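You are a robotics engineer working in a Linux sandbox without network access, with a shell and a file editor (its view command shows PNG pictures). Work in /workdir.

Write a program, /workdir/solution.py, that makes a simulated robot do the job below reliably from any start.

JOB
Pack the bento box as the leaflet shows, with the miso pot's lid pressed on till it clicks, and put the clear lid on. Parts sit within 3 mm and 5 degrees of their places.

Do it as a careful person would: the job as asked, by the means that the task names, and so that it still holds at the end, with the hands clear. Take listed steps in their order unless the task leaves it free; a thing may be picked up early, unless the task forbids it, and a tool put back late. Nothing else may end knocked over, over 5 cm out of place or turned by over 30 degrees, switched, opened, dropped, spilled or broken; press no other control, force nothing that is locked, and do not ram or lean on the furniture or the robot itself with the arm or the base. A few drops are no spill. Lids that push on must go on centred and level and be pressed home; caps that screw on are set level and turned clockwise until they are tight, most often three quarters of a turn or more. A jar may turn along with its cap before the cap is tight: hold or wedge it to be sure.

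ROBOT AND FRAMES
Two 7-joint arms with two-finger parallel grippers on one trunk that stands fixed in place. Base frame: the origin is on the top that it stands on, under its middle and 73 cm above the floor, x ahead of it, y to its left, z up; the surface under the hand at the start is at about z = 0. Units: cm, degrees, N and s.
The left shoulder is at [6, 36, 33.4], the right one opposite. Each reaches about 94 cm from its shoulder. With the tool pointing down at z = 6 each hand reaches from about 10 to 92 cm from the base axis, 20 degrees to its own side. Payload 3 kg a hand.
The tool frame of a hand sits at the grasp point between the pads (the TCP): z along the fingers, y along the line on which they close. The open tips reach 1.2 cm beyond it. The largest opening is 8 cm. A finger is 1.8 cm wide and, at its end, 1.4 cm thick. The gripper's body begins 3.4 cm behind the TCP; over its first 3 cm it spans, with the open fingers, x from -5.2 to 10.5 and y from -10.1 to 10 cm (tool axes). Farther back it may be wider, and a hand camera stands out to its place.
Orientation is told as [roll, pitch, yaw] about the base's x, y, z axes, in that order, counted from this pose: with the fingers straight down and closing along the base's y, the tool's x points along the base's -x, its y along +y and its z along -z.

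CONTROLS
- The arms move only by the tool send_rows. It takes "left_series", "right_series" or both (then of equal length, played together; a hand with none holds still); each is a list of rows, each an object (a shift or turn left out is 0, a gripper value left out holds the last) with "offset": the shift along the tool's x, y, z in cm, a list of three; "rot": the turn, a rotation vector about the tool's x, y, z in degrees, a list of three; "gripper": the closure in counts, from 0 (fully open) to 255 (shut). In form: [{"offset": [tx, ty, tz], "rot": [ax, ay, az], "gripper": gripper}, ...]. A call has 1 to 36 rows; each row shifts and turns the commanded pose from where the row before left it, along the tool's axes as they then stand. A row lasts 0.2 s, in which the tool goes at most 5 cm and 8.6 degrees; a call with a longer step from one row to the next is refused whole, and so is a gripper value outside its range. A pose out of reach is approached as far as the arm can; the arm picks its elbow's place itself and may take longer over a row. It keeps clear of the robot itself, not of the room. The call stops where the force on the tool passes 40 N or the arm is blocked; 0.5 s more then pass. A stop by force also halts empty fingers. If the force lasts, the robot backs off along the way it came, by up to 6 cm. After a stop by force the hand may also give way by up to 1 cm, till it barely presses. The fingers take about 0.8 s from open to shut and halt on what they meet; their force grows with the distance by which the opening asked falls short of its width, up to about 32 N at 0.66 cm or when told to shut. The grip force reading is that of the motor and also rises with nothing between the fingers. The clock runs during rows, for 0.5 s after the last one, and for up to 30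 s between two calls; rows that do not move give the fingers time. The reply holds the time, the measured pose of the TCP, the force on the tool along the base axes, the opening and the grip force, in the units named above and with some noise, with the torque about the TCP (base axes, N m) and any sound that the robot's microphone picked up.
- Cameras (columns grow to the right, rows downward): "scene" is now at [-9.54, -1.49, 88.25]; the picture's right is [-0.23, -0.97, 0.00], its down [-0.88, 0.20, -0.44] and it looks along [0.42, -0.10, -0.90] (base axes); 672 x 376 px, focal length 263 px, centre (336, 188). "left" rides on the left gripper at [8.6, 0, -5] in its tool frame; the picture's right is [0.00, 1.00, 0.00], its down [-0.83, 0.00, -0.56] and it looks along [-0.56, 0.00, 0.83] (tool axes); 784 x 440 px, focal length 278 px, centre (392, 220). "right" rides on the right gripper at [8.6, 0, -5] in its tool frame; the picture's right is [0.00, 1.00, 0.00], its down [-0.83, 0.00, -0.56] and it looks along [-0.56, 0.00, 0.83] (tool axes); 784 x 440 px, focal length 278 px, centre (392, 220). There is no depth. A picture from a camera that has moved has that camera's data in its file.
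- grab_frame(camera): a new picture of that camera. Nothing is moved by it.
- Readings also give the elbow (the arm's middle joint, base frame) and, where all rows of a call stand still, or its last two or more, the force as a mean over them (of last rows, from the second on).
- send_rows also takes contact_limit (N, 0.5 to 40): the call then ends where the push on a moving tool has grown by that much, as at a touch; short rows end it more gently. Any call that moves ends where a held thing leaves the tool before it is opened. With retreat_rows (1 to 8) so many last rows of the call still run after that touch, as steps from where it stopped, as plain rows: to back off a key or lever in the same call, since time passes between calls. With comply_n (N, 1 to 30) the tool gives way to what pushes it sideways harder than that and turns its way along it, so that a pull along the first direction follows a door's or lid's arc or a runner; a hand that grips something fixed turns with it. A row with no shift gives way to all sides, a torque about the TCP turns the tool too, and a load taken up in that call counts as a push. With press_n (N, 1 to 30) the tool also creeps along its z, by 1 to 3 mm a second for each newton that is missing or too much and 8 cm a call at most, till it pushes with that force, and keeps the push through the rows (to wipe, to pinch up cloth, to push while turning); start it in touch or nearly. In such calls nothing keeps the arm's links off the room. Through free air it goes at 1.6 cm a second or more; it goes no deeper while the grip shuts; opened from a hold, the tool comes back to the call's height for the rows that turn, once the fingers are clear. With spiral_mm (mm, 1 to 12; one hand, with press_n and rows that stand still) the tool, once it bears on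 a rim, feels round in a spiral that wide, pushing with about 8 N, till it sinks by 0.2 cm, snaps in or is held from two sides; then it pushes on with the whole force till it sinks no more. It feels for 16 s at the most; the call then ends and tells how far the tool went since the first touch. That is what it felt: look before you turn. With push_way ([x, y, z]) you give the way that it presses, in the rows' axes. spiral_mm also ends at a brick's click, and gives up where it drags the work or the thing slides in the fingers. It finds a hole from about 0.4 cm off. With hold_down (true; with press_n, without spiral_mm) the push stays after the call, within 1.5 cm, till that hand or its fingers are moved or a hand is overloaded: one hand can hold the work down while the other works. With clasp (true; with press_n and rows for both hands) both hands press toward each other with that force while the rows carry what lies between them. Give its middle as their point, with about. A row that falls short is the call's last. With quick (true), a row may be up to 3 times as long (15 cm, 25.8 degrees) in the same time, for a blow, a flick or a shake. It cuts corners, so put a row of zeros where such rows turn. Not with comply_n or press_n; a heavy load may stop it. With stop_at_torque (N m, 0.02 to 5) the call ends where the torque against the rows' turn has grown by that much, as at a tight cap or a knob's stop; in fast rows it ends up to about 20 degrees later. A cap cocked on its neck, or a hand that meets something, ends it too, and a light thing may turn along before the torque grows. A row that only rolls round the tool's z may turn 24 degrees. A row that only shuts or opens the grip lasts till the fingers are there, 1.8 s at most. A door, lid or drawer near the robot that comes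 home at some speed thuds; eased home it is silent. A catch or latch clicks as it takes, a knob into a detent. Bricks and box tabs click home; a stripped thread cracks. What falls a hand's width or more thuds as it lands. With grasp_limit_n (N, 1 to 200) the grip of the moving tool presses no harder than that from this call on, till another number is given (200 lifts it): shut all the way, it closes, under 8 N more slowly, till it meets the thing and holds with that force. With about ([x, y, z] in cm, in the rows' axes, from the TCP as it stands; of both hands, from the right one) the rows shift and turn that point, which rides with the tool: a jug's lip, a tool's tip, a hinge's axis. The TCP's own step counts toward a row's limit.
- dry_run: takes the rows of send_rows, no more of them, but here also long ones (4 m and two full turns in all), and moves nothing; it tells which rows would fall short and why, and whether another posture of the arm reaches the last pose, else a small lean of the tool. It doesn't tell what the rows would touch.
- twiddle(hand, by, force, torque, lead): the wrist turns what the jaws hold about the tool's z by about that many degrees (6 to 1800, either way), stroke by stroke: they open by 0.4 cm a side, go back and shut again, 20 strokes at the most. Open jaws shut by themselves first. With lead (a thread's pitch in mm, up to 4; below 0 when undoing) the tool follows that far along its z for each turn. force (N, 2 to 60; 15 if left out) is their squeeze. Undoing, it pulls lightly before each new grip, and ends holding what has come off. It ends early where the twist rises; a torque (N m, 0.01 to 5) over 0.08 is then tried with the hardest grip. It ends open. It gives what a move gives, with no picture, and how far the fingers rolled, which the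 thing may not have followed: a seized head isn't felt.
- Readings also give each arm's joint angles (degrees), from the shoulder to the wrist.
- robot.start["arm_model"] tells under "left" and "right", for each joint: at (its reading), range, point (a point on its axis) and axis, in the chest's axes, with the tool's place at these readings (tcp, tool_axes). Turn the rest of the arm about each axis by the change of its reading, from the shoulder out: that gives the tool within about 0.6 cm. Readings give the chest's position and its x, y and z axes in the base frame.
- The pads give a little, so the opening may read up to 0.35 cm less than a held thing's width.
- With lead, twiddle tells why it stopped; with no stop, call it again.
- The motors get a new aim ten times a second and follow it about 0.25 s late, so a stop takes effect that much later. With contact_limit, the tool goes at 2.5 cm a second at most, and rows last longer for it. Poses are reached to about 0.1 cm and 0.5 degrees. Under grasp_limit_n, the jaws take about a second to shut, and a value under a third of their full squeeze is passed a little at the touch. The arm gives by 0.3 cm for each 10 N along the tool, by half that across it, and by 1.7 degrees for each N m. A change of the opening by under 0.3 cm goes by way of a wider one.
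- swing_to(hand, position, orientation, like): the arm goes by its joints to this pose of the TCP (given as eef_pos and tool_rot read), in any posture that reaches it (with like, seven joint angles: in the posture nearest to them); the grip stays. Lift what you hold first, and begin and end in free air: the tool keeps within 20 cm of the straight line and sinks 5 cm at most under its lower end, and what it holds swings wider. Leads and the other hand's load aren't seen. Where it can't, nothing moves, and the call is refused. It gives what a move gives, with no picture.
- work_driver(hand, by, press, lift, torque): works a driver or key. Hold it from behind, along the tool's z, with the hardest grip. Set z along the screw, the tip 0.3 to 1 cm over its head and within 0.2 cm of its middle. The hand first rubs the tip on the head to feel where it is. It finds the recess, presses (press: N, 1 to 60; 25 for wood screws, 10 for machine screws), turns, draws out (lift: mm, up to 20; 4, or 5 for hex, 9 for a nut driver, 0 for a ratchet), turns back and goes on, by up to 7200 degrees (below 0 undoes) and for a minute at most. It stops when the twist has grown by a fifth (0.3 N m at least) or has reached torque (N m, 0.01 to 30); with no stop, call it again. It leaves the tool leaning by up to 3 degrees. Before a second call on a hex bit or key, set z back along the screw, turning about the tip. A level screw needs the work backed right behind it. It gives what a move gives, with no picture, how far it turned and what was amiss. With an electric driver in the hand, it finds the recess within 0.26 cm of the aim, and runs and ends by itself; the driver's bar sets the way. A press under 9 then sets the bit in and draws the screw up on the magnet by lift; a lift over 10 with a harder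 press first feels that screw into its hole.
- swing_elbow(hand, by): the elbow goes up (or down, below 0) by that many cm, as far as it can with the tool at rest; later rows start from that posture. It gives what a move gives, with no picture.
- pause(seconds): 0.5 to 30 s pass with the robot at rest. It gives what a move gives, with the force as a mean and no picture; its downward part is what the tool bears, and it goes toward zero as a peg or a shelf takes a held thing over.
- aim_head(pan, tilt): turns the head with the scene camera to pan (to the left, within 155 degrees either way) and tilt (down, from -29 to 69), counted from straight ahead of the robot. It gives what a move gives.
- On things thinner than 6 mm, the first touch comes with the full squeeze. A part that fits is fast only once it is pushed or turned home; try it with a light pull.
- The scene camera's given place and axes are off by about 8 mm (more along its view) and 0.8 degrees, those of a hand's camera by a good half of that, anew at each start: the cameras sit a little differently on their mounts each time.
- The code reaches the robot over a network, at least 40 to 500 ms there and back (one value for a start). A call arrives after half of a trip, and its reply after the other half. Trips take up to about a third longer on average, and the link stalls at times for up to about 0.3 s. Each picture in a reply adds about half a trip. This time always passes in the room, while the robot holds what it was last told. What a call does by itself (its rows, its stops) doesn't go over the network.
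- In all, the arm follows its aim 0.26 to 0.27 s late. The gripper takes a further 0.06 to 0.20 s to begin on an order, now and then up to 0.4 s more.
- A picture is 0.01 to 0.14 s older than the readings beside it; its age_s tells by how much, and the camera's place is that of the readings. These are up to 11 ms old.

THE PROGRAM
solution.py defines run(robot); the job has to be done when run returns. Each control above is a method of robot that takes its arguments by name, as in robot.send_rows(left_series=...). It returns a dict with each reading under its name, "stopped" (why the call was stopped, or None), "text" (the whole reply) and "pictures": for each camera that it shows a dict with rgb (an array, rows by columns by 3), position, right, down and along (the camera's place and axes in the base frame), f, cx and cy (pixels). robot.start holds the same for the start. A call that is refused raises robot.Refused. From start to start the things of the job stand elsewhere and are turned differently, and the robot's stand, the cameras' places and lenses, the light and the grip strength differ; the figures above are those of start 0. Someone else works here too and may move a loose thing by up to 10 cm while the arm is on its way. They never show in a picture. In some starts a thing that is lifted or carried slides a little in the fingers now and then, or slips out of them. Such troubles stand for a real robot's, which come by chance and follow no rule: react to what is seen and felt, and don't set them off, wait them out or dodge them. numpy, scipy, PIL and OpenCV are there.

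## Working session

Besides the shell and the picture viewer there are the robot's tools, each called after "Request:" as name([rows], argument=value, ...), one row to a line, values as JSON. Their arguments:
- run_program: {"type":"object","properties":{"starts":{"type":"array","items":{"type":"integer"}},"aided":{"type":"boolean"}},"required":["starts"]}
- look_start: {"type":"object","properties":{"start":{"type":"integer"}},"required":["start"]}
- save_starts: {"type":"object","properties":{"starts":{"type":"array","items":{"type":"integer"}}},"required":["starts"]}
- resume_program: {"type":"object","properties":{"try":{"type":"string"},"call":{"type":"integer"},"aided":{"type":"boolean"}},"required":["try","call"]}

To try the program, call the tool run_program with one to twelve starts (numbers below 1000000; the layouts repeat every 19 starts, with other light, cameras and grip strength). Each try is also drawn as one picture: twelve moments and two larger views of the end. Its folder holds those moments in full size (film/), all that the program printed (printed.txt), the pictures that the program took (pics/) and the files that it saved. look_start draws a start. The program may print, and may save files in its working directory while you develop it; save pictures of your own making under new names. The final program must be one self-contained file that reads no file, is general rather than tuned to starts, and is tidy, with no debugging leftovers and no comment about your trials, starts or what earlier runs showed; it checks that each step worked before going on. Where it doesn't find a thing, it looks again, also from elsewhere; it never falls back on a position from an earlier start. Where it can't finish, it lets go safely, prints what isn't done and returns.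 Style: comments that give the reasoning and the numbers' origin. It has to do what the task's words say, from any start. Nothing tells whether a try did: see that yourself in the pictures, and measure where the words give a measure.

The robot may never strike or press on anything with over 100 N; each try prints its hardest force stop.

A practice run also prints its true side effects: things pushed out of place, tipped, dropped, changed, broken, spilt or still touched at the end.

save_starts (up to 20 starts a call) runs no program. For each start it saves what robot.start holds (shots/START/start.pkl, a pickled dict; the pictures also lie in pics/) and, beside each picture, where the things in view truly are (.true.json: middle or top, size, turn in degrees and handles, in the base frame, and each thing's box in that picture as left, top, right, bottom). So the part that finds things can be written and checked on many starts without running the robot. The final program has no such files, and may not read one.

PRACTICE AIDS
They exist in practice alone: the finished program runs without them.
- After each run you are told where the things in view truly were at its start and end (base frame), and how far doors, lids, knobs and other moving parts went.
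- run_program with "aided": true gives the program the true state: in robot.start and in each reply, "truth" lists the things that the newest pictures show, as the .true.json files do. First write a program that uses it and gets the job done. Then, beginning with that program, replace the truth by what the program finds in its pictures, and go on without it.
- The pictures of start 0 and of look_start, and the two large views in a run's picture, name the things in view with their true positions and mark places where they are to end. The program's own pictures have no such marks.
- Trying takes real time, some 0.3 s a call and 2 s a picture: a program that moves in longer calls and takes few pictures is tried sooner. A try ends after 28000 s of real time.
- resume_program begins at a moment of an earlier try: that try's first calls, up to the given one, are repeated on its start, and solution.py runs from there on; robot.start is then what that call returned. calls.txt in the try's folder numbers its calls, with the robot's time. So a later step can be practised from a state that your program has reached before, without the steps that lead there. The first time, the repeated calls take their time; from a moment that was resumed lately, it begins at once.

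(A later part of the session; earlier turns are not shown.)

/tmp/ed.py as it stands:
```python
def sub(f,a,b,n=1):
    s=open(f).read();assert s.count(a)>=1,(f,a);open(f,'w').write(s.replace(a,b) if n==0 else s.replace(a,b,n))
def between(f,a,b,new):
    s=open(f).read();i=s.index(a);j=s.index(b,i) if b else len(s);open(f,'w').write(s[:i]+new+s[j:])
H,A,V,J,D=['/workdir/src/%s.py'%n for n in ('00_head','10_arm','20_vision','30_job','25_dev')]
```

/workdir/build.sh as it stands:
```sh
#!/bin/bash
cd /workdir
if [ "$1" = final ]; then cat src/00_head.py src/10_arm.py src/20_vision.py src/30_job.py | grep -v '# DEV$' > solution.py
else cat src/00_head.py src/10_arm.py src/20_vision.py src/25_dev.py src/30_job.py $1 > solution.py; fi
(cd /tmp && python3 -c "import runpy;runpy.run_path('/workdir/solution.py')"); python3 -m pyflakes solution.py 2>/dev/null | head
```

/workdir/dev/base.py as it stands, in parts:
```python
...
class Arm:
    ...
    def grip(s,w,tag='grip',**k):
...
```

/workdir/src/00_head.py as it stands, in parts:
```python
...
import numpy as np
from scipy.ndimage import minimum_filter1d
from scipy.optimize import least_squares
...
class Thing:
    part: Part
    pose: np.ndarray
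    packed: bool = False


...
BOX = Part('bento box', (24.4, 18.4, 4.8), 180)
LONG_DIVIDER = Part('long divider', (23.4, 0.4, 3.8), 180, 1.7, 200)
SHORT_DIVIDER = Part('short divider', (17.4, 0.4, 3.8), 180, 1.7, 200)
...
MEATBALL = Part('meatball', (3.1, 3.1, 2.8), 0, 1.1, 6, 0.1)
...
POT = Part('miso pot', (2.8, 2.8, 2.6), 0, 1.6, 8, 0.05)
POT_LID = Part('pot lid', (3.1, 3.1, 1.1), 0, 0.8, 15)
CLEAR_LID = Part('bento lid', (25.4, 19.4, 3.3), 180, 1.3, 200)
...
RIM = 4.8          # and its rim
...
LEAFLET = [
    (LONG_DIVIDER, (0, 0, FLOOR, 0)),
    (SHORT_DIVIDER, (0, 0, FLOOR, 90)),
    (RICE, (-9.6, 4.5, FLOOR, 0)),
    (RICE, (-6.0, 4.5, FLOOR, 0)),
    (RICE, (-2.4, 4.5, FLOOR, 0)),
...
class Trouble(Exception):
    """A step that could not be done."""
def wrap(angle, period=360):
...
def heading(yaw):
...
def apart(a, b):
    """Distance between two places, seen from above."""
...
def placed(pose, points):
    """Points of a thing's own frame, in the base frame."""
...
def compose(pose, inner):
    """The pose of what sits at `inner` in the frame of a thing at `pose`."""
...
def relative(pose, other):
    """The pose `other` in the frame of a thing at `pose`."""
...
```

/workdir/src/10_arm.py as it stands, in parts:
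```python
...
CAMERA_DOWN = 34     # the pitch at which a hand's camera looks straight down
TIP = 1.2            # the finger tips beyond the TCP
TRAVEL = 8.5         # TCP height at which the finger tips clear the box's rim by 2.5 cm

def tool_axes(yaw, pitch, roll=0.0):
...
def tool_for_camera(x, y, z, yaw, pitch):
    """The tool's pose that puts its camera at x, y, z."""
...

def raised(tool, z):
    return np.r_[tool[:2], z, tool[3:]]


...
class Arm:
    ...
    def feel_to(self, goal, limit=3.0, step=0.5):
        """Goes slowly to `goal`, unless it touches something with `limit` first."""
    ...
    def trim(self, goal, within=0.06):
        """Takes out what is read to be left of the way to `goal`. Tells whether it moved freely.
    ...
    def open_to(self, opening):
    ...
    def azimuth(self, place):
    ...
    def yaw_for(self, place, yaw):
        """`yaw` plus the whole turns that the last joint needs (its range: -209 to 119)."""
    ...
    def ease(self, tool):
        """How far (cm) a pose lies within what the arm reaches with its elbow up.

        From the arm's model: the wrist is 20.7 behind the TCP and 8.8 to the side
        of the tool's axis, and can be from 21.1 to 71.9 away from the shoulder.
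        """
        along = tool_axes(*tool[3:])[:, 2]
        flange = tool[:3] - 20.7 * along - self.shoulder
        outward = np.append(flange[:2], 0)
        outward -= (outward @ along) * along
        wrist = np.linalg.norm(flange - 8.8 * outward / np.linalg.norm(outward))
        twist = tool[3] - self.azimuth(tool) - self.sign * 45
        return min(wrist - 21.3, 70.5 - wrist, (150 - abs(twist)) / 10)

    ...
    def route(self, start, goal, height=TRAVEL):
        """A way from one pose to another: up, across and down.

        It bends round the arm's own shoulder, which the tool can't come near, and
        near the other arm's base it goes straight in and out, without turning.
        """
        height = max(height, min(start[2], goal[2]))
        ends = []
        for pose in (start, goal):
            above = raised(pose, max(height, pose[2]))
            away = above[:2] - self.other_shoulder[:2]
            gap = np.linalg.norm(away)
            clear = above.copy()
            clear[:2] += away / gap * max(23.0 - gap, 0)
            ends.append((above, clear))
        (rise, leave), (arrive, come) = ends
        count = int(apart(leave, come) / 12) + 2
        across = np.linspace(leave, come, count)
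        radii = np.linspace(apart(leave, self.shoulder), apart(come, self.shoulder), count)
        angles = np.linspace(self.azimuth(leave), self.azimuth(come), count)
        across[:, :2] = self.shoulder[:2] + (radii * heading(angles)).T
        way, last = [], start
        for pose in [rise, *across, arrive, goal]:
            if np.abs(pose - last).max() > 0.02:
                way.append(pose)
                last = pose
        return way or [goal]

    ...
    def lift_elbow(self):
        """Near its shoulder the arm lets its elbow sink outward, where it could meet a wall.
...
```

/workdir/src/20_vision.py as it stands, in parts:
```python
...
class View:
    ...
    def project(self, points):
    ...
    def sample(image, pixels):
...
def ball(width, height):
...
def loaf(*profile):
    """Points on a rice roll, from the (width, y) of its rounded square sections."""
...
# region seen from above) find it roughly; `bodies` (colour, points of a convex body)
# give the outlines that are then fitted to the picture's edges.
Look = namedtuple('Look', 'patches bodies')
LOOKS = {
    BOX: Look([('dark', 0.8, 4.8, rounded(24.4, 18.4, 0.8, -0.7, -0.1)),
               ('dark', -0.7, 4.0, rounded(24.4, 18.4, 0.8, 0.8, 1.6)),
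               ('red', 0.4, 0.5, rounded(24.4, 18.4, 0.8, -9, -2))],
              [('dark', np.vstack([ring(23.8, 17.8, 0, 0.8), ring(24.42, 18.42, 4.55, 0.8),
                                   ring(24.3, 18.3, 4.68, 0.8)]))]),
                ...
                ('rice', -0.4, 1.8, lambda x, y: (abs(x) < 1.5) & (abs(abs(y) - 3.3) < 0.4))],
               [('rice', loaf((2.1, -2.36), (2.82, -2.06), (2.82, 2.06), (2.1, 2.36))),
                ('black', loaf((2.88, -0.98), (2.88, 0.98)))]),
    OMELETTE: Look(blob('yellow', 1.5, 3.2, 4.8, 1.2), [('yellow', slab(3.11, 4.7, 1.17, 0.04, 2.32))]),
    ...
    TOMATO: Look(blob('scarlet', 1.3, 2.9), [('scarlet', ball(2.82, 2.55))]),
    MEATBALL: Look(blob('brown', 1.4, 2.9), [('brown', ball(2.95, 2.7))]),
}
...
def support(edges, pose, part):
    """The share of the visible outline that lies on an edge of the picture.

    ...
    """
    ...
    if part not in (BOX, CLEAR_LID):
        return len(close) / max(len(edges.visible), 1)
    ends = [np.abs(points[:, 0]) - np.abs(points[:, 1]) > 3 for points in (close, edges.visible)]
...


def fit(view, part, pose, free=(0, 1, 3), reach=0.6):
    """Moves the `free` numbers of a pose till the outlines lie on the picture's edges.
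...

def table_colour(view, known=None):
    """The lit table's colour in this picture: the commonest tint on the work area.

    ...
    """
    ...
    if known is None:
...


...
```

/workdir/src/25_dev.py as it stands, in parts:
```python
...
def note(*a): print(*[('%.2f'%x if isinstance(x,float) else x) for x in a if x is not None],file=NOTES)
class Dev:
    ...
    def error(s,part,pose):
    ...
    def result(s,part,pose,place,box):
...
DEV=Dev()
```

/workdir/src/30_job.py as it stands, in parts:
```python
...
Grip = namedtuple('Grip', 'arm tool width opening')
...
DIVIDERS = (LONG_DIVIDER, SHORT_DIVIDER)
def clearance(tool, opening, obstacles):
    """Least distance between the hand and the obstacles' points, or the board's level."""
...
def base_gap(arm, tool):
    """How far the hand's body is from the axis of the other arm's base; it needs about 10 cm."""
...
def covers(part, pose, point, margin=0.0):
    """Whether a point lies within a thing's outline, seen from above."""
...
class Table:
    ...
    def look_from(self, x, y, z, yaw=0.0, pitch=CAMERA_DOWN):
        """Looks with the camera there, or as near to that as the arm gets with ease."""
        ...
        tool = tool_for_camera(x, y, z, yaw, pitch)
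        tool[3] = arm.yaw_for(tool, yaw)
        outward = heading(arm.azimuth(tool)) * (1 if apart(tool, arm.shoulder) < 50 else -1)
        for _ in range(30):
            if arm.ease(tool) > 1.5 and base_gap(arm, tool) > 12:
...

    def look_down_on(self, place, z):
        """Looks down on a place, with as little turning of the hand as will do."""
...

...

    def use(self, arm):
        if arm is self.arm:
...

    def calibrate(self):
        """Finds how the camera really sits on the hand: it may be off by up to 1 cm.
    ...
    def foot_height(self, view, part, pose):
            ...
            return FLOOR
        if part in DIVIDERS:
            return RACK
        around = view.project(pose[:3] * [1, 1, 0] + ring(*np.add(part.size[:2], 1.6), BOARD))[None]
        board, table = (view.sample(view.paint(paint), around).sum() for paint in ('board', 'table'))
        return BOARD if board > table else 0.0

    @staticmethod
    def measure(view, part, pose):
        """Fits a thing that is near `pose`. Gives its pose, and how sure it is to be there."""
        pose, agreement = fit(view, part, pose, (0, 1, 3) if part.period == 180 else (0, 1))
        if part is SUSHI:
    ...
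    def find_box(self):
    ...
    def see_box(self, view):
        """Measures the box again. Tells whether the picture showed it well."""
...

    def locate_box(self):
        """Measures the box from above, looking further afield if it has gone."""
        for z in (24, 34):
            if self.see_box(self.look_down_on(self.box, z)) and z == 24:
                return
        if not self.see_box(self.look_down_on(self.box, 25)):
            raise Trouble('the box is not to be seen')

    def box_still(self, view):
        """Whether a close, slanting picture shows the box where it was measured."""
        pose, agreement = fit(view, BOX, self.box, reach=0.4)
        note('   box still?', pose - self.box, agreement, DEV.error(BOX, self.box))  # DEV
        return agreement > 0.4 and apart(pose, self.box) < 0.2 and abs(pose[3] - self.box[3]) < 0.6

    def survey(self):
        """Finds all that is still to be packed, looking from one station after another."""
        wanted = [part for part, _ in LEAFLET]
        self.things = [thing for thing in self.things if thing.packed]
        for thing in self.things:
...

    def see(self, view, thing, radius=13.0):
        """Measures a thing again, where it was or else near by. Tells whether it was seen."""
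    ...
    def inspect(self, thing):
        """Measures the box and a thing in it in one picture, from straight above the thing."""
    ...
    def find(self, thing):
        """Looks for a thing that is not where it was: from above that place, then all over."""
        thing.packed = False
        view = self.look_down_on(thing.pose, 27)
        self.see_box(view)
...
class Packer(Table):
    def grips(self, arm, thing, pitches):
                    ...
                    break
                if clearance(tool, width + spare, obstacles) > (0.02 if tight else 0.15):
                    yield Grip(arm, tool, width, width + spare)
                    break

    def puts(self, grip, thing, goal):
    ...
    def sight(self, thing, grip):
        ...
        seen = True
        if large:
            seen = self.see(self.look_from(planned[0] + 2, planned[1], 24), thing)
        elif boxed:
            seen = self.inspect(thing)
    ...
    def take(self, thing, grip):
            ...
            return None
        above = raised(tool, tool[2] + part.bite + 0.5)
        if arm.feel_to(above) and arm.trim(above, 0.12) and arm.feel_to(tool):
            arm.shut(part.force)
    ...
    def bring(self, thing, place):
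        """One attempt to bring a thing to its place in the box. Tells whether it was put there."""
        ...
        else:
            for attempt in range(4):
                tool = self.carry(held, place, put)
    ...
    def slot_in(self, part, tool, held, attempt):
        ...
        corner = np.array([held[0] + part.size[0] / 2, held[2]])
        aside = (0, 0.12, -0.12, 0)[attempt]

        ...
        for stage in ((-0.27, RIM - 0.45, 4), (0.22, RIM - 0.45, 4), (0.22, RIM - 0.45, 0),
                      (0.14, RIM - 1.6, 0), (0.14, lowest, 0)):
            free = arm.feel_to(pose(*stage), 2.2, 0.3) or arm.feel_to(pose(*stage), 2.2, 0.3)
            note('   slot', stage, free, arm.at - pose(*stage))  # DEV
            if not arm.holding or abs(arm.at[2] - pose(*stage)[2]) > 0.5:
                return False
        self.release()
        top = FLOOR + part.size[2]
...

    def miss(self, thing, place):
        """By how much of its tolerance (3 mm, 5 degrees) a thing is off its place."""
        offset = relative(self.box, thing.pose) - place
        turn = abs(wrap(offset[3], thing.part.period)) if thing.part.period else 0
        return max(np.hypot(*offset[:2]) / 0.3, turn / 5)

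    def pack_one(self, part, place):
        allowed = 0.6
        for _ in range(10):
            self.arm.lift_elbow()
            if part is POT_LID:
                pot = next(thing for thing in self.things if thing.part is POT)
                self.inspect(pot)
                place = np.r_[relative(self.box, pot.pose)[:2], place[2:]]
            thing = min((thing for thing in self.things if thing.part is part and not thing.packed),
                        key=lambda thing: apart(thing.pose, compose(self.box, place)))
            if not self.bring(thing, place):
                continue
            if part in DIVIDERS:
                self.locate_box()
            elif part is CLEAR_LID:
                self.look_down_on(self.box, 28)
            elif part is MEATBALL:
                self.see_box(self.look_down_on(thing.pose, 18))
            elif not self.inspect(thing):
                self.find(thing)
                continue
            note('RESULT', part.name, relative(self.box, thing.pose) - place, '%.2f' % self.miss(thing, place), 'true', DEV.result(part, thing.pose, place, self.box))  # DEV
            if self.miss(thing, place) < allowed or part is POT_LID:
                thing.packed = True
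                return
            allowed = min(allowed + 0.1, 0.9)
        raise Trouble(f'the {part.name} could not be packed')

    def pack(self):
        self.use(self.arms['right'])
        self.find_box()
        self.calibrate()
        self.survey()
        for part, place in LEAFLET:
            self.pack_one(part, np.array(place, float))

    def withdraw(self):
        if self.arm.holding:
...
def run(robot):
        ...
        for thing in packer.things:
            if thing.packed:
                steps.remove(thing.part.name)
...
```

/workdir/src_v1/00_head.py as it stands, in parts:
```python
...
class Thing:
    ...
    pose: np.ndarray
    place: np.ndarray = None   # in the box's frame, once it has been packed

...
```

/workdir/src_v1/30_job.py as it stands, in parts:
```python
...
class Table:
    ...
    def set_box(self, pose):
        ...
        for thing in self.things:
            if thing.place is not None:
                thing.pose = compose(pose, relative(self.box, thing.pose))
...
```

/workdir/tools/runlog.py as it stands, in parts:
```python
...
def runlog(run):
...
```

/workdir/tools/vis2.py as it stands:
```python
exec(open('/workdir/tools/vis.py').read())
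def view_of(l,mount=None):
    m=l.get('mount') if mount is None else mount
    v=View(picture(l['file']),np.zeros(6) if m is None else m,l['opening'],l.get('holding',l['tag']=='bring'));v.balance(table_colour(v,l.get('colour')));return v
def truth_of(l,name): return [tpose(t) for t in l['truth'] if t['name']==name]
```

View /tmp/a.png

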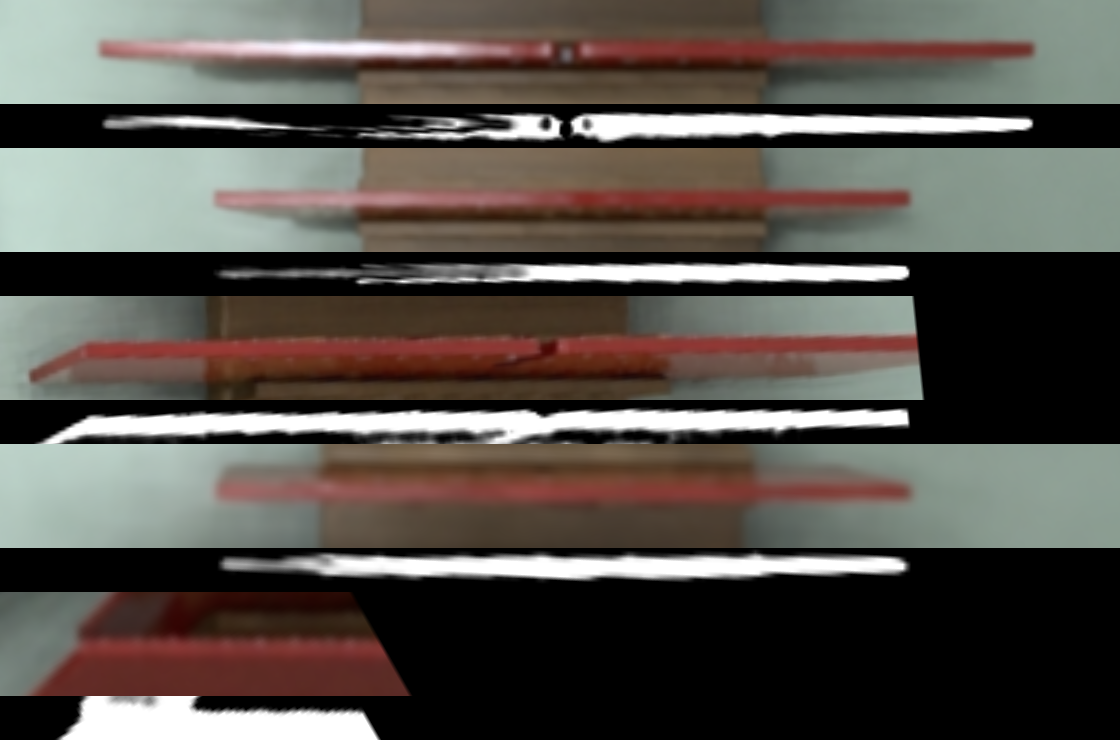

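```bash
cd /workdir && python3 - <<'E'
exec(open('/tmp/ed.py').read())
sub(H,"from scipy.ndimage import minimum_filter1d","from scipy.ndimage import gaussian_filter1d, minimum_filter1d")
sub(H,"    packed: bool = False","    place: np.ndarray = None   # in the box's frame, once it has been packed")
sub(V,"""               [('rice', loaf((2.1, -2.36), (2.82, -2.06), (2.82, 2.06), (2.1, 2.36))),
                ('black', loaf((2.88, -0.98), (2.88, 0.98)))]),""","""               [('white', loaf((2.1, -2.36), (2.82, -2.06), (2.82, -1.0))),
                ('white', loaf((2.1, 2.36), (2.82, 2.06), (2.82, 1.0))),
                ('black', loaf((2.88, -0.98), (2.88, 0.98)))], 0.7),""")
sub(V,"""# give the outlines that are then fitted to the picture's edges.
Look = namedtuple('Look', 'patches bodies')""","""# give the outlines that are then fitted to the picture's edges. `plain` is the share of
# these outlines that shows, where bodies hide each other or the thing is lumpy.
Look = namedtuple('Look', 'patches bodies plain', defaults=[1.0])""")
sub(V,"[('brown', ball(2.95, 2.7))])","[('brown', ball(2.95, 2.7))], 0.75)")
sub(V,"        return len(close) / max(len(edges.visible), 1)","        return min(len(close) / max(len(edges.visible), 1) / LOOKS[part].plain, 1)")
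sub(V,"def table_colour(",'''def between_ends(view, part, pose):
    """A divider's pose slid to midway between its ends. None unless both are seen.

    Glare can pale an end too much for `fit`, but it stays redder than the table.
    """
    shifts, falls = np.arange(-3, 3.01, 0.02), []
    for end in (-1, 1):
        line = np.c_[end * part.size[0] / 2 + shifts, 0 * shifts, 0 * shifts + part.size[2]]
        pixels = view.project(placed(pose, line))[None]
        red, green, _ = view.sample(view.rgb, pixels)[0].T + 1e-3
        fall = -end * gaussian_filter1d((red - green) / (red + green), 5, order=1)
        falls.append(np.maximum(fall, 0) * view.sample(view.clear, pixels)[0])
    both = np.sqrt(falls[0] * falls[1])
    return compose(pose, np.array([shifts[both.argmax()], 0, 0, 0])) if both.max() > 0.004 else None


def table_colour(''')
sub(A,"""TRAVEL = 8.5 ""","""FARTHEST = 66.0      # x that the wrist's top may reach: the wall behind the leaflet is at 75
TRAVEL = 8.5 """)
sub(A,"def raised(",'''def overreach(tool):
    """How far the wrist, whose top is 31 behind the TCP, comes too near the back wall."""
    return max(tool[0] - 31 * tool_axes(*tool[3:])[0, 2] - FARTHEST, 0)


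def raised(''')
sub(A,"""        radii = np.linspace(apart(leave, self.shoulder), apart(come, self.shoulder), count)
        angles = np.linspace(self.azimuth(leave), self.azimuth(come), count)
        across[:, :2] = self.shoulder[:2] + (radii * heading(angles)).T
""","""        nearest = min(apart(leave, self.shoulder), apart(come, self.shoulder), 40)
        for pose in across:
            pose[:2] += heading(self.azimuth(pose)) * max(nearest - apart(pose, self.shoulder), 0)
""")
sub(A,"        return min(wrist - 21.3,","        if overreach(tool) > 0.01:\n            return -overreach(tool)\n        return min(wrist - 21.3,")
sub(J,"""        tool[3] = arm.yaw_for(tool, yaw)
        outward""","""        tool[3] = arm.yaw_for(tool, yaw)
        tool[0] -= overreach(tool)
        outward""")
between(J,"    def look_down_on","    def use(self",'''    def look_down_on(self, place, z, pitch=24.0):
        """Looks straight down on a place, with as little turning of the hand as will do.

        At the usual pitch the place shows well clear of the fingers.
        """
        arm = self.arm
        if arm.holding:
            # A load is kept level, so the camera stands back instead.
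            back = (z - RIM) * np.tan(np.radians(25.5 - arm.aim[4]))
            return self.look_from(*place[:2] - back * heading(arm.aim[3]), z, *arm.aim[3:])

        def awkwardness(yaw):
            tool = tool_for_camera(*place[:2], z, yaw, pitch)
            return (abs(yaw - arm.aim[3]) + 60 * max(0, 3 - arm.ease(tool))
                    + 60 * max(0, 12 - base_gap(arm, tool)) + 20 * max(0, tool[0] - 48))
        yaws = [arm.aim[3], *arm.sign * np.arange(0.0, 181, 45)]
        return self.look_from(*place[:2], z, min(yaws, key=awkwardness), pitch)

''')
between(J,"    def locate_box","    def survey",'''    def locate_box(self):
        """Measures the box with all of its rim in view, looking again if it has moved."""
        low = 31 if self.arm.holding else 26
        for z in (low, low + 9, low + 2):
            before = self.box
            if (self.see_box(self.look_down_on(self.box, z, CAMERA_DOWN))
                    and apart(before, self.box) < 2 and z < low + 9):
                return
        self.find_box()

    def box_still(self, view):
        """Whether a close, slanting picture (good to 0.2 cm) shows the box where it was."""
        pose, agreement = fit(view, BOX, self.box, reach=0.5)
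        note('   box still?', pose - self.box, agreement, DEV.error(BOX, self.box))  # DEV
        return agreement > 0.35 and apart(pose, self.box) < 0.3 and abs(pose[3] - self.box[3]) < 1.3

''')
sub(J,"[thing for thing in self.things if thing.packed]","[thing for thing in self.things if thing.place is not None]")
sub(J,"        thing.packed = False\n","        thing.place = None\n")
sub(J,"            if thing.packed:","            if thing.place is not None:")
sub(J,"""        if large:
            seen = self.see(self.look_from(planned[0] + 2, planned[1], 24), thing)
""","""        if part in DIVIDERS:
            view = self.look_from(planned[0] - 3.5, planned[1], 24, wrap(planned[3] + 90, 180), 14)
            pose = between_ends(view, part, thing.pose) if self.see(view, thing) else None
            seen = pose is not None
            if seen:
                thing.pose = pose
                note('   ends', DEV.error(part, pose))  # DEV
        elif large:
            seen = self.see(self.look_from(*planned[:2], 24, wrap(planned[3] + 90, 180)), thing)
""")
sub(J,"""        above = raised(tool, tool[2] + part.bite + 0.5)
        if arm.feel_to(above) and arm.trim(above, 0.12) and arm.feel_to(tool):""","""        if abs(arm.opening - grip.opening) > 0.12:
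            arm.open_to(grip.opening)
        # In the box the fingers first have to pass between wall and divider.
        boxed = covers(BOX, self.box, thing.pose)
        above = raised(tool, RIM + TIP + 0.2 if boxed else tool[2] + part.bite + 0.5)
        if arm.feel_to(above) and arm.trim(above, 0.05 if boxed else 0.12) and arm.feel_to(tool):""")
sub(J,"""                if clearance(tool, width + spare, obstacles) > (0.02 if tight else 0.15):
                    yield Grip(arm, tool, width, width + spare)
                    break
""","""                shifted = (tool + np.r_[shift * heading(tool[3] + 90), 0, 0, 0]
                           for shift in ((0, 0.1, -0.1, 0.2, -0.2) if tight else (0,)))
                tool = next((t for t in shifted if clearance(t, width + spare, obstacles) > 0.11), None)
                if tool is not None:
                    yield Grip(arm, tool, width, width + spare)
                    break
""")
sub(J,"for attempt in range(4):","for attempt in range(3):")
sub(J,"(0, 0.12, -0.12, 0)[attempt]","(0, 0.12, -0.12)[attempt]")
sub(J,"(0.14, RIM - 1.6, 0), (0.14, lowest, 0)","(0.14, lowest + 0.5, 0)")
sub(J,"""            if not arm.holding or abs(arm.at[2] - pose(*stage)[2]) > 0.5:
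                return False
""","""            if not arm.holding or abs(arm.at[2] - pose(*stage)[2]) > 0.25:
                return False
        arm.feel_to(pose(0.14, lowest, 0), 2.2, 0.3)
""")
between(J,"    def miss(self","    def withdraw",'''    def miss(self, thing, place):
        """By what share of its tolerance (3 mm, 5 degrees) a thing is seen to be off its place."""
        part = thing.part
        if part in DIVIDERS or part is MEATBALL:
            # Touch has shown these to be in. Red on red, brown on orange can't be measured well.
            if part is MEATBALL: self.see_box(self.look_down_on(thing.pose, 18))  # DEV
            return 0.0
        if part is CLEAR_LID:
            self.look_down_on(self.box, 28, CAMERA_DOWN)
            return 0.0
        if not self.inspect(thing):
            self.find(thing)
            return np.inf
        offset = relative(self.box, thing.pose) - place
        turn = abs(wrap(offset[3], part.period)) if part.period else 0
        return max(np.hypot(*offset[:2]) / 0.3, turn / 5)

    def pack_one(self, part, place):
        """Brings a thing to its place and sets it right till it is well within the tolerance."""
        allowed = 0.6
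        for _ in range(10):
            self.arm.lift_elbow()
            thing = min((thing for thing in self.things if thing.part is part and thing.place is None),
                        key=lambda thing: apart(thing.pose, compose(self.box, place)))
            aim = place
            if part is POT_LID and not covers(BOX, self.box, thing.pose):
                pot = next(other for other in self.things if other.part is POT)
                self.inspect(pot)
                aim = np.r_[relative(self.box, pot.pose)[:2], place[2:]]
            if self.bring(thing, aim):
                miss = self.miss(thing, place)
                note('RESULT', part.name, (relative(self.box, thing.pose) - place)[:2], '%.2f' % miss, 'true', DEV.result(part, thing.pose, place, self.box))  # DEV
                if miss < allowed:
                    thing.place = place
                    if part is not CLEAR_LID:
                        self.locate_box()
                    return
                allowed = min(allowed + 0.1, 0.9)
        raise Trouble(f'the {part.name} could not be packed')

    def review(self):
        """Before the lid goes on, all in the box is looked over once more."""
        for thing in [thing for thing in self.things if thing.place is not None and thing.part is not POT]:
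            place = thing.place
            miss = self.miss(thing, place)
            note('REVIEW', thing.part.name, (relative(self.box, thing.pose) - place)[:2], '%.2f' % miss, 'true', DEV.result(thing.part, thing.pose, place, self.box))  # DEV
            if miss > 0.9:
                thing.place = None
                self.pack_one(thing.part, place)
        self.locate_box()

    def pack(self):
        self.use(self.arms['right'])
        self.find_box()
        self.calibrate()
        self.survey()
        for part, place in LEAFLET:
            if part is CLEAR_LID:
                self.review()
            self.pack_one(part, np.array(place, float))

''')
E
cat > /tmp/a.py <<'E'
exec(open('/workdir/tools/vis2.py').read())
for run in ('015_start1','017_start1','017_start3','017_start7'):
  for l in runlog(run)[6:60]:
    if l['tag'] in ('sight','take','survey') and l['at'][2]>12:
      v=view_of(l)
      for part in (LONG_DIVIDER,SHORT_DIVIDER):
        for t in truth_of(l,part.name):
            if t[2]>.8 and apart(t,v.position)<12:
                q,s=fit(v,part,compose(t,np.array([1,0,0,0])));q=between_ends(v,part,q);print(run[4:],None if q is None else relative(t,q)[:2],end='; ')
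E
python3 /tmp/a.py; ./build.sh
```

```text
start1 None; start1 [ 0.1  -0.06]; start1 [ 0.13 -0.05]; start1 [ 0.11 -0.04]; start1 [ 0.1  -0.09]; start1 None; start1 [ 0.09 -0.06]; start1 [ 0.12 -0.06]; start1 [ 0.12 -0.05]; start1 [ 0.14 -0.06]; start3 [ 0.16 -0.13]; start3 [ 0.06 -0.12]; start3 [ 0.14 -0.06]; start3 [ 0.06 -0.08]; start3 [ 0.02 -0.04]; start3 [ 0.1  -0.11]; start3 [ 0.08 -0.1 ]; start3 [ 0.04 -0.04]; start7 None; start7 [-0.17  0.07]; start7 [-0.16  0.05]; start7 [-0.24  0.05]; start7 [-0.16  0.07]; start7 [-0.17  0.06]; start7 [-0.15  0.05]; 
```

Request:
run_program(starts=[1,15,3,7,10,4], aided=true)

```text
start 1: the program ran to its end; ended at 952 s after 640 calls; force stops 0; side effects: none; picture: runs/018_start1/film.png
truly, at the start (base frame, cm): bento box middle [28.5, -3.8, 2.4], turned -86.0 degrees; long divider middle [48.8, -35.5, 2.9], turned -87.0 degrees; short divider middle [45.2, -35.7, 2.9], turned -87.0 degrees; rice roll middle [33.4, 29.7, 2.3], turned -88.0 degrees; rice roll middle [33.7, 23.2, 2.3], turned -88.0 degrees; rice roll middle [33.9, 16.7, 2.3], turned -88.0 degrees; omelette slice middle [25.5, 22.9, 2.0], turned -88.0 degrees; omelette slice middle [25.7, 16.4, 2.0], turned -88.0 degrees; sushi roll middle [18.2, 22.6, 2.1], turned -88.0 degrees; sushi roll middle [18.4, 16.1, 2.1], turned -88.0 degrees; cherry tomato middle [17.9, 29.3, 2.1], turned -88.0 degrees; meatball middle [25.2, 29.6, 2.2], turned -88.0 degrees; green side cup middle [46.0, 10.1, 1.0], turned -107.0 degrees; orange side cup middle [47.3, 0.0, 1.0], turned -81.0 degrees; miso pot middle [46.9, -9.5, 1.3], turned -103.0 degrees; bento lid middle [27.6, -35.9, 1.7], turned -97.0 degrees
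truly, at the end (base frame, cm): bento box middle [28.3, -3.8, 2.4], turned -86.0 degrees; long divider middle [28.3, -3.8, 2.4], turned -86.0 degrees; short divider middle [28.4, -3.8, 2.4], turned -176.0 degrees; rice roll middle [32.8, -0.4, 2.0], turned -86.0 degrees; rice roll middle [32.3, 2.7, 2.0], turned -85.0 degrees; rice roll middle [32.1, 6.1, 2.0], turned -86.0 degrees; omelette slice middle [23.6, -0.5, 1.7], turned -85.0 degrees; omelette slice middle [23.3, 4.3, 1.7], turned -86.0 degrees; sushi roll middle [24.2, -10.1, 1.8], turned -84.0 degrees; sushi roll middle [24.0, -6.4, 1.8], turned -86.0 degrees; cherry tomato middle [33.0, -6.7, 2.2], turned -85.0 degrees; meatball middle [33.3, -12.3, 2.2], turned -98.0 degrees; green side cup middle [33.1, -6.7, 1.5], turned -11.0 degrees; orange side cup middle [33.3, -12.1, 1.5], turned 14.0 degrees; miso pot middle [24.6, -13.8, 1.8], turned 171.0 degrees; bento lid middle [27.6, -35.9, 1.7], turned -97.0 degrees
Stopped: not found: green side cup. Not done: green side cup, bento lid.

start 15: the program ran to its end; ended at 572 s after 400 calls; force stops 0; side effects: none; picture: runs/018_start15/film.png
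truly, at the start (base frame, cm): bento box middle [31.4, -0.4, 2.4], turned -92.0 degrees; long divider middle [49.6, -38.5, 2.9], turned -84.0 degrees; short divider middle [46.0, -38.8, 2.9], turned -84.0 degrees; rice roll middle [42.3, 32.0, 2.3], turned -89.0 degrees; rice roll middle [42.4, 25.5, 2.3], turned -89.0 degrees; rice roll middle [42.5, 19.0, 2.3], turned -89.0 degrees; omelette slice middle [34.2, 25.4, 2.0], turned -89.0 degrees; omelette slice middle [34.3, 18.9, 2.0], turned -89.0 degrees; sushi roll middle [26.9, 25.3, 2.1], turned -89.0 degrees; sushi roll middle [27.0, 18.8, 2.1], turned -89.0 degrees; cherry tomato middle [26.8, 32.0, 2.1], turned -89.0 degrees; meatball middle [34.1, 32.1, 2.2], turned -89.0 degrees; green side cup middle [47.6, 7.7, 1.0], turned -76.0 degrees; orange side cup middle [47.3, -2.2, 1.0], turned -61.0 degrees; miso pot middle [48.0, -10.7, 1.3], turned -86.0 degrees; bento lid middle [30.0, -37.1, 1.7], turned -88.0 degrees
truly, at the end (base frame, cm): bento box middle [30.6, -0.1, 2.4], turned -91.0 degrees; long divider middle [30.6, -0.1, 2.4], turned -91.0 degrees; short divider middle [30.6, -0.1, 2.4], turned -1.0 degrees; rice roll middle [35.1, 2.2, 2.0], turned -91.0 degrees; rice roll middle [35.2, 5.9, 2.0], turned -91.0 degrees; rice roll middle [35.3, 9.3, 2.0], turned -91.0 degrees; omelette slice middle [26.2, 3.7, 1.7], turned -91.0 degrees; omelette slice middle [26.3, 8.3, 1.7], turned -92.0 degrees; sushi roll middle [26.9, 25.3, 2.1], turned -89.0 degrees; sushi roll middle [27.0, 18.8, 2.1], turned -89.0 degrees; cherry tomato middle [26.8, 32.0, 2.1], turned -89.0 degrees; meatball middle [34.1, 32.1, 2.2], turned -89.0 degrees; green side cup middle [47.6, 7.7, 1.0], turned -76.0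 degrees; orange side cup middle [34.8, -8.4, 1.5], turned 27.0 degrees; miso pot middle [48.0, -10.7, 1.3], turned -86.0 degrees; bento lid middle [30.0, -37.1, 1.7], turned -88.0 degrees
Stopped: the orange side cup could not be packed. Not done: orange side cup, green side cup, meatball, cherry tomato, sushi roll, sushi roll, miso pot, pot lid, bento lid.

start 3: the program ran to its end; ended at 897 s after 605 calls; force stops 0; side effects: none; picture: runs/018_start3/film.png
truly, at the start (base frame, cm): bento box middle [30.7, -3.3, 2.4], turned -86.0 degrees; long divider middle [47.6, -39.0, 2.9], turned -93.0 degrees; short divider middle [44.0, -38.9, 2.9], turned -93.0 degrees; rice roll middle [40.5, 29.1, 2.3], turned -103.0 degrees; rice roll middle [39.0, 22.7, 2.3], turned -103.0 degrees; rice roll middle [37.6, 16.4, 2.3], turned -103.0 degrees; omelette slice middle [31.0, 24.6, 2.0], turned -103.0 degrees; omelette slice middle [29.6, 18.3, 2.0], turned -103.0 degrees; sushi roll middle [23.9, 26.2, 2.1], turned -103.0 degrees; sushi roll middle [22.5, 19.9, 2.1], turned -103.0 degrees; cherry tomato middle [25.5, 32.8, 2.1], turned -103.0 degrees; meatball middle [32.6, 31.1, 2.2], turned -103.0 degrees; green side cup middle [45.7, 7.0, 1.0], turned -93.0 degrees; orange side cup middle [45.1, -0.6, 1.0], turned -87.0 degrees; miso pot middle [47.7, -8.2, 1.3], turned -91.0 degrees; bento lid middle [26.8, -31.9, 1.7], turned -90.0 degrees
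truly, at the end (base frame, cm): bento box middle [29.9, -3.3, 2.4], turned -86.0 degrees; long divider middle [29.9, -3.3, 2.4], turned -86.0 degrees; short divider middle [29.9, -3.3, 2.4], turned -176.0 degrees; rice roll middle [34.2, -0.5, 2.0], turned -86.0 degrees; rice roll middle [33.9, 2.9, 2.0], turned -86.0 degrees; rice roll middle [33.8, 6.6, 2.0], turned -86.0 degrees; omelette slice middle [25.3, 0.0, 1.7], turned -86.0 degrees; omelette slice middle [25.0, 4.7, 1.7], turned -86.0 degrees; sushi roll middle [23.9, 26.2, 2.1], turned -103.0 degrees; sushi roll middle [25.5, -6.0, 1.8], turned -85.0 degrees; cherry tomato middle [34.6, -6.3, 2.2], turned -138.0 degrees; meatball middle [34.7, -11.8, 2.3], turned -58.0 degrees; green side cup middle [34.7, -6.2, 1.5], turned -3.0 degrees; orange side cup middle [34.8, -11.7, 1.5], turned 7.0 degrees; miso pot middle [47.7, -8.2, 1.3], turned -91.0 degrees; bento lid middle [26.8, -31.9, 1.7], turned -90.0 degrees
Stopped: the sushi roll could not be packed. Not done: sushi roll, sushi roll, miso pot, pot lid, bento lid.

start 7: the program ran to its end; ended at 272 s after 189 calls; force stops 0; side effects: none; picture: runs/018_start7/film.png
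truly, at the start (base frame, cm): bento box middle [29.1, -3.8, 2.4], turned -94.0 degrees; long divider middle [42.9, -36.2, 2.9], turned -60.0 degrees; short divider middle [39.8, -38.0, 2.9], turned -60.0 degrees; rice roll middle [43.1, 32.8, 2.3], turned -76.0 degrees; rice roll middle [44.6, 26.5, 2.3], turned -76.0 degrees; rice roll middle [46.2, 20.2, 2.3], turned -76.0 degrees; omelette slice middle [36.7, 24.6, 2.0], turned -76.0 degrees; omelette slice middle [38.2, 18.3, 2.0], turned -76.0 degrees; sushi roll middle [29.6, 22.9, 2.1], turned -76.0 degrees; sushi roll middle [31.1, 16.6, 2.1], turned -76.0 degrees; cherry tomato middle [28.0, 29.4, 2.1], turned -76.0 degrees; meatball middle [35.1, 31.1, 2.2], turned -76.0 degrees; green side cup middle [44.1, 6.0, 1.0], turned -101.0 degrees; orange side cup middle [50.1, -7.4, 1.0], turned -90.0 degrees; miso pot middle [42.4, -7.2, 1.3], turned -103.0 degrees; bento lid middle [23.1, -33.0, 1.7], turned -90.0 degrees
truly, at the end (base frame, cm): bento box middle [28.9, -3.6, 2.4], turned -94.0 degrees; long divider middle [28.9, -3.5, 2.4], turned -94.0 degrees; short divider middle [28.9, -3.6, 2.4], turned -4.0 degrees; rice roll middle [43.1, 32.8, 2.3], turned -76.0 degrees; rice roll middle [33.8, 2.0, 2.0], turned -94.0 degrees; rice roll middle [34.0, 5.7, 2.0], turned -94.0 degrees; omelette slice middle [36.7, 24.6, 2.0], turned -76.0 degrees; omelette slice middle [38.2, 18.3, 2.0], turned -76.0 degrees; sushi roll middle [29.6, 22.9, 2.1], turned -76.0 degrees; sushi roll middle [31.1, 16.6, 2.1], turned -76.0 degrees; cherry tomato middle [28.0, 29.4, 2.1], turned -76.0 degrees; meatball middle [35.1, 31.1, 2.2], turned -76.0 degrees; green side cup middle [44.1, 6.0, 1.0], turned -101.0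 degrees; orange side cup middle [50.1, -7.4, 1.0], turned -90.0 degrees; miso pot middle [42.4, -7.2, 1.3], turned -103.0 degrees; bento lid middle [23.1, -33.0, 1.7], turned -90.0 degrees
Stopped: the box does not keep still enough to set the camera by. Not done: rice roll, omelette slice, omelette slice, orange side cup, green side cup, meatball, cherry tomato, sushi roll, sushi roll, miso pot, pot lid, bento lid.

start 10: the program ran to its end; ended at 448 s after 353 calls; force stops 0; side effects: none; picture: runs/018_start10/film.png
truly, at the start (base frame, cm): bento box middle [29.0, 5.7, 2.4], turned -82.0 degrees; long divider middle [45.5, -22.7, 2.9], turned -84.0 degrees; short divider middle [41.9, -23.0, 2.9], turned -84.0 degrees; rice roll middle [35.6, 42.2, 2.3], turned -84.0 degrees; rice roll middle [36.3, 35.8, 2.3], turned -84.0 degrees; rice roll middle [36.9, 29.3, 2.3], turned -84.0 degrees; omelette slice middle [28.1, 34.9, 2.0], turned -84.0 degrees; omelette slice middle [28.8, 28.5, 2.0], turned -84.0 degrees; sushi roll middle [20.8, 34.2, 2.1], turned -84.0 degrees; sushi roll middle [21.5, 27.7, 2.1], turned -84.0 degrees; meatball middle [27.4, 41.6, 2.2], turned -84.0 degrees; green side cup middle [46.4, 19.3, 1.0], turned -107.0 degrees; orange side cup middle [46.2, 10.0, 1.0], turned -85.0 degrees; miso pot middle [44.3, 2.8, 1.3], turned -92.0 degrees; bento lid middle [23.2, -26.7, 1.7], turned -96.0 degrees; pot lid middle [46.8, -3.1, 0.6], turned 120.0 degrees
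truly, at the end (base frame, cm): bento box middle [28.6, 5.8, 2.4], turned -82.0 degrees; long divider middle [28.6, 5.7, 2.4], turned -82.0 degrees; short divider middle [28.6, 5.7, 2.4], turned -172.0 degrees; rice roll middle [32.7, 8.6, 2.0], turned -82.0 degrees; rice roll middle [32.2, 12.2, 2.0], turned -82.0 degrees; rice roll middle [31.7, 16.0, 2.0], turned -82.0 degrees; omelette slice middle [23.7, 8.9, 1.7], turned -82.0 degrees; omelette slice middle [23.0, 13.5, 1.7], turned -83.0 degrees; sushi roll middle [20.8, 34.2, 2.1], turned -84.0 degrees; sushi roll middle [21.5, 27.7, 2.1], turned -84.0 degrees; cherry tomato middle [20.1, 40.8, 2.1], turned -84.0 degrees; meatball middle [27.4, 41.6, 2.2], turned -84.0 degrees; green side cup middle [46.4, 19.3, 1.0], turned -107.0 degrees; orange side cup middle [34.1, -2.0, 1.5], turned 13.0 degrees; miso pot middle [44.3, 2.8, 1.3], turned -92.0 degrees; bento lid middle [23.2, -26.7, 1.7], turned -96.0 degrees
Stopped: the orange side cup could not be packed. Not done: orange side cup, green side cup, meatball, cherry tomato, sushi roll, sushi roll, miso pot, pot lid, bento lid.

start 4: the program ran to its end; ended at 710 s after 487 calls; force stops 0; side effects: none; picture: runs/018_start4/film.png
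truly, at the start (base frame, cm): bento box middle [31.1, -4.3, 2.4], turned -93.0 degrees; long divider middle [50.0, -36.3, 2.9], turned -85.0 degrees; short divider middle [46.4, -36.7, 2.9], turned -85.0 degrees; rice roll middle [40.7, 28.6, 2.3], turned -115.0 degrees; rice roll middle [37.9, 22.7, 2.3], turned -115.0 degrees; rice roll middle [35.2, 16.8, 2.3], turned -115.0 degrees; omelette slice middle [30.5, 26.2, 2.0], turned -115.0 degrees; omelette slice middle [27.7, 20.3, 2.0], turned -115.0 degrees; sushi roll middle [23.9, 29.2, 2.1], turned -115.0 degrees; sushi roll middle [21.1, 23.3, 2.1], turned -115.0 degrees; cherry tomato middle [26.7, 35.3, 2.1], turned -115.0 degrees; meatball middle [33.3, 32.2, 2.2], turned -115.0 degrees; green side cup middle [47.4, 6.0, 1.0], turned -79.0 degrees; orange side cup middle [48.4, -1.1, 1.0], turned -88.0 degrees; miso pot middle [44.6, -7.3, 1.3], turned -86.0 degrees; bento lid middle [29.3, -34.6, 1.7], turned -85.0 degrees
truly, at the end (base frame, cm): bento box middle [31.3, -4.0, 2.4], turned -93.0 degrees; long divider middle [31.2, -4.0, 2.4], turned -93.0 degrees; short divider middle [31.3, -4.0, 2.4], turned -3.0 degrees; rice roll middle [35.9, -1.7, 2.0], turned -93.0 degrees; rice roll middle [36.1, 1.9, 2.0], turned -93.0 degrees; rice roll middle [36.2, 5.5, 2.0], turned -93.0 degrees; omelette slice middle [27.1, -0.1, 1.7], turned -93.0 degrees; omelette slice middle [27.3, 4.5, 1.7], turned -93.0 degrees; sushi roll middle [26.6, -9.9, 1.8], turned -95.0 degrees; sushi roll middle [26.7, -6.1, 1.8], turned -93.0 degrees; cherry tomato middle [35.6, -7.4, 2.2], turned -75.0 degrees; meatball middle [35.5, -12.8, 2.3], turned -118.0 degrees; green side cup middle [35.5, -7.4, 1.5],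 turned 8.0 degrees; orange side cup middle [35.2, -12.9, 1.5], turned -1.0 degrees; miso pot middle [26.4, -13.3, 1.8], turned -178.0 degrees; bento lid middle [29.3, -34.6, 1.7], turned -85.0 degrees
Stopped: not found: green side cup. Not done: green side cup, bento lid.
```

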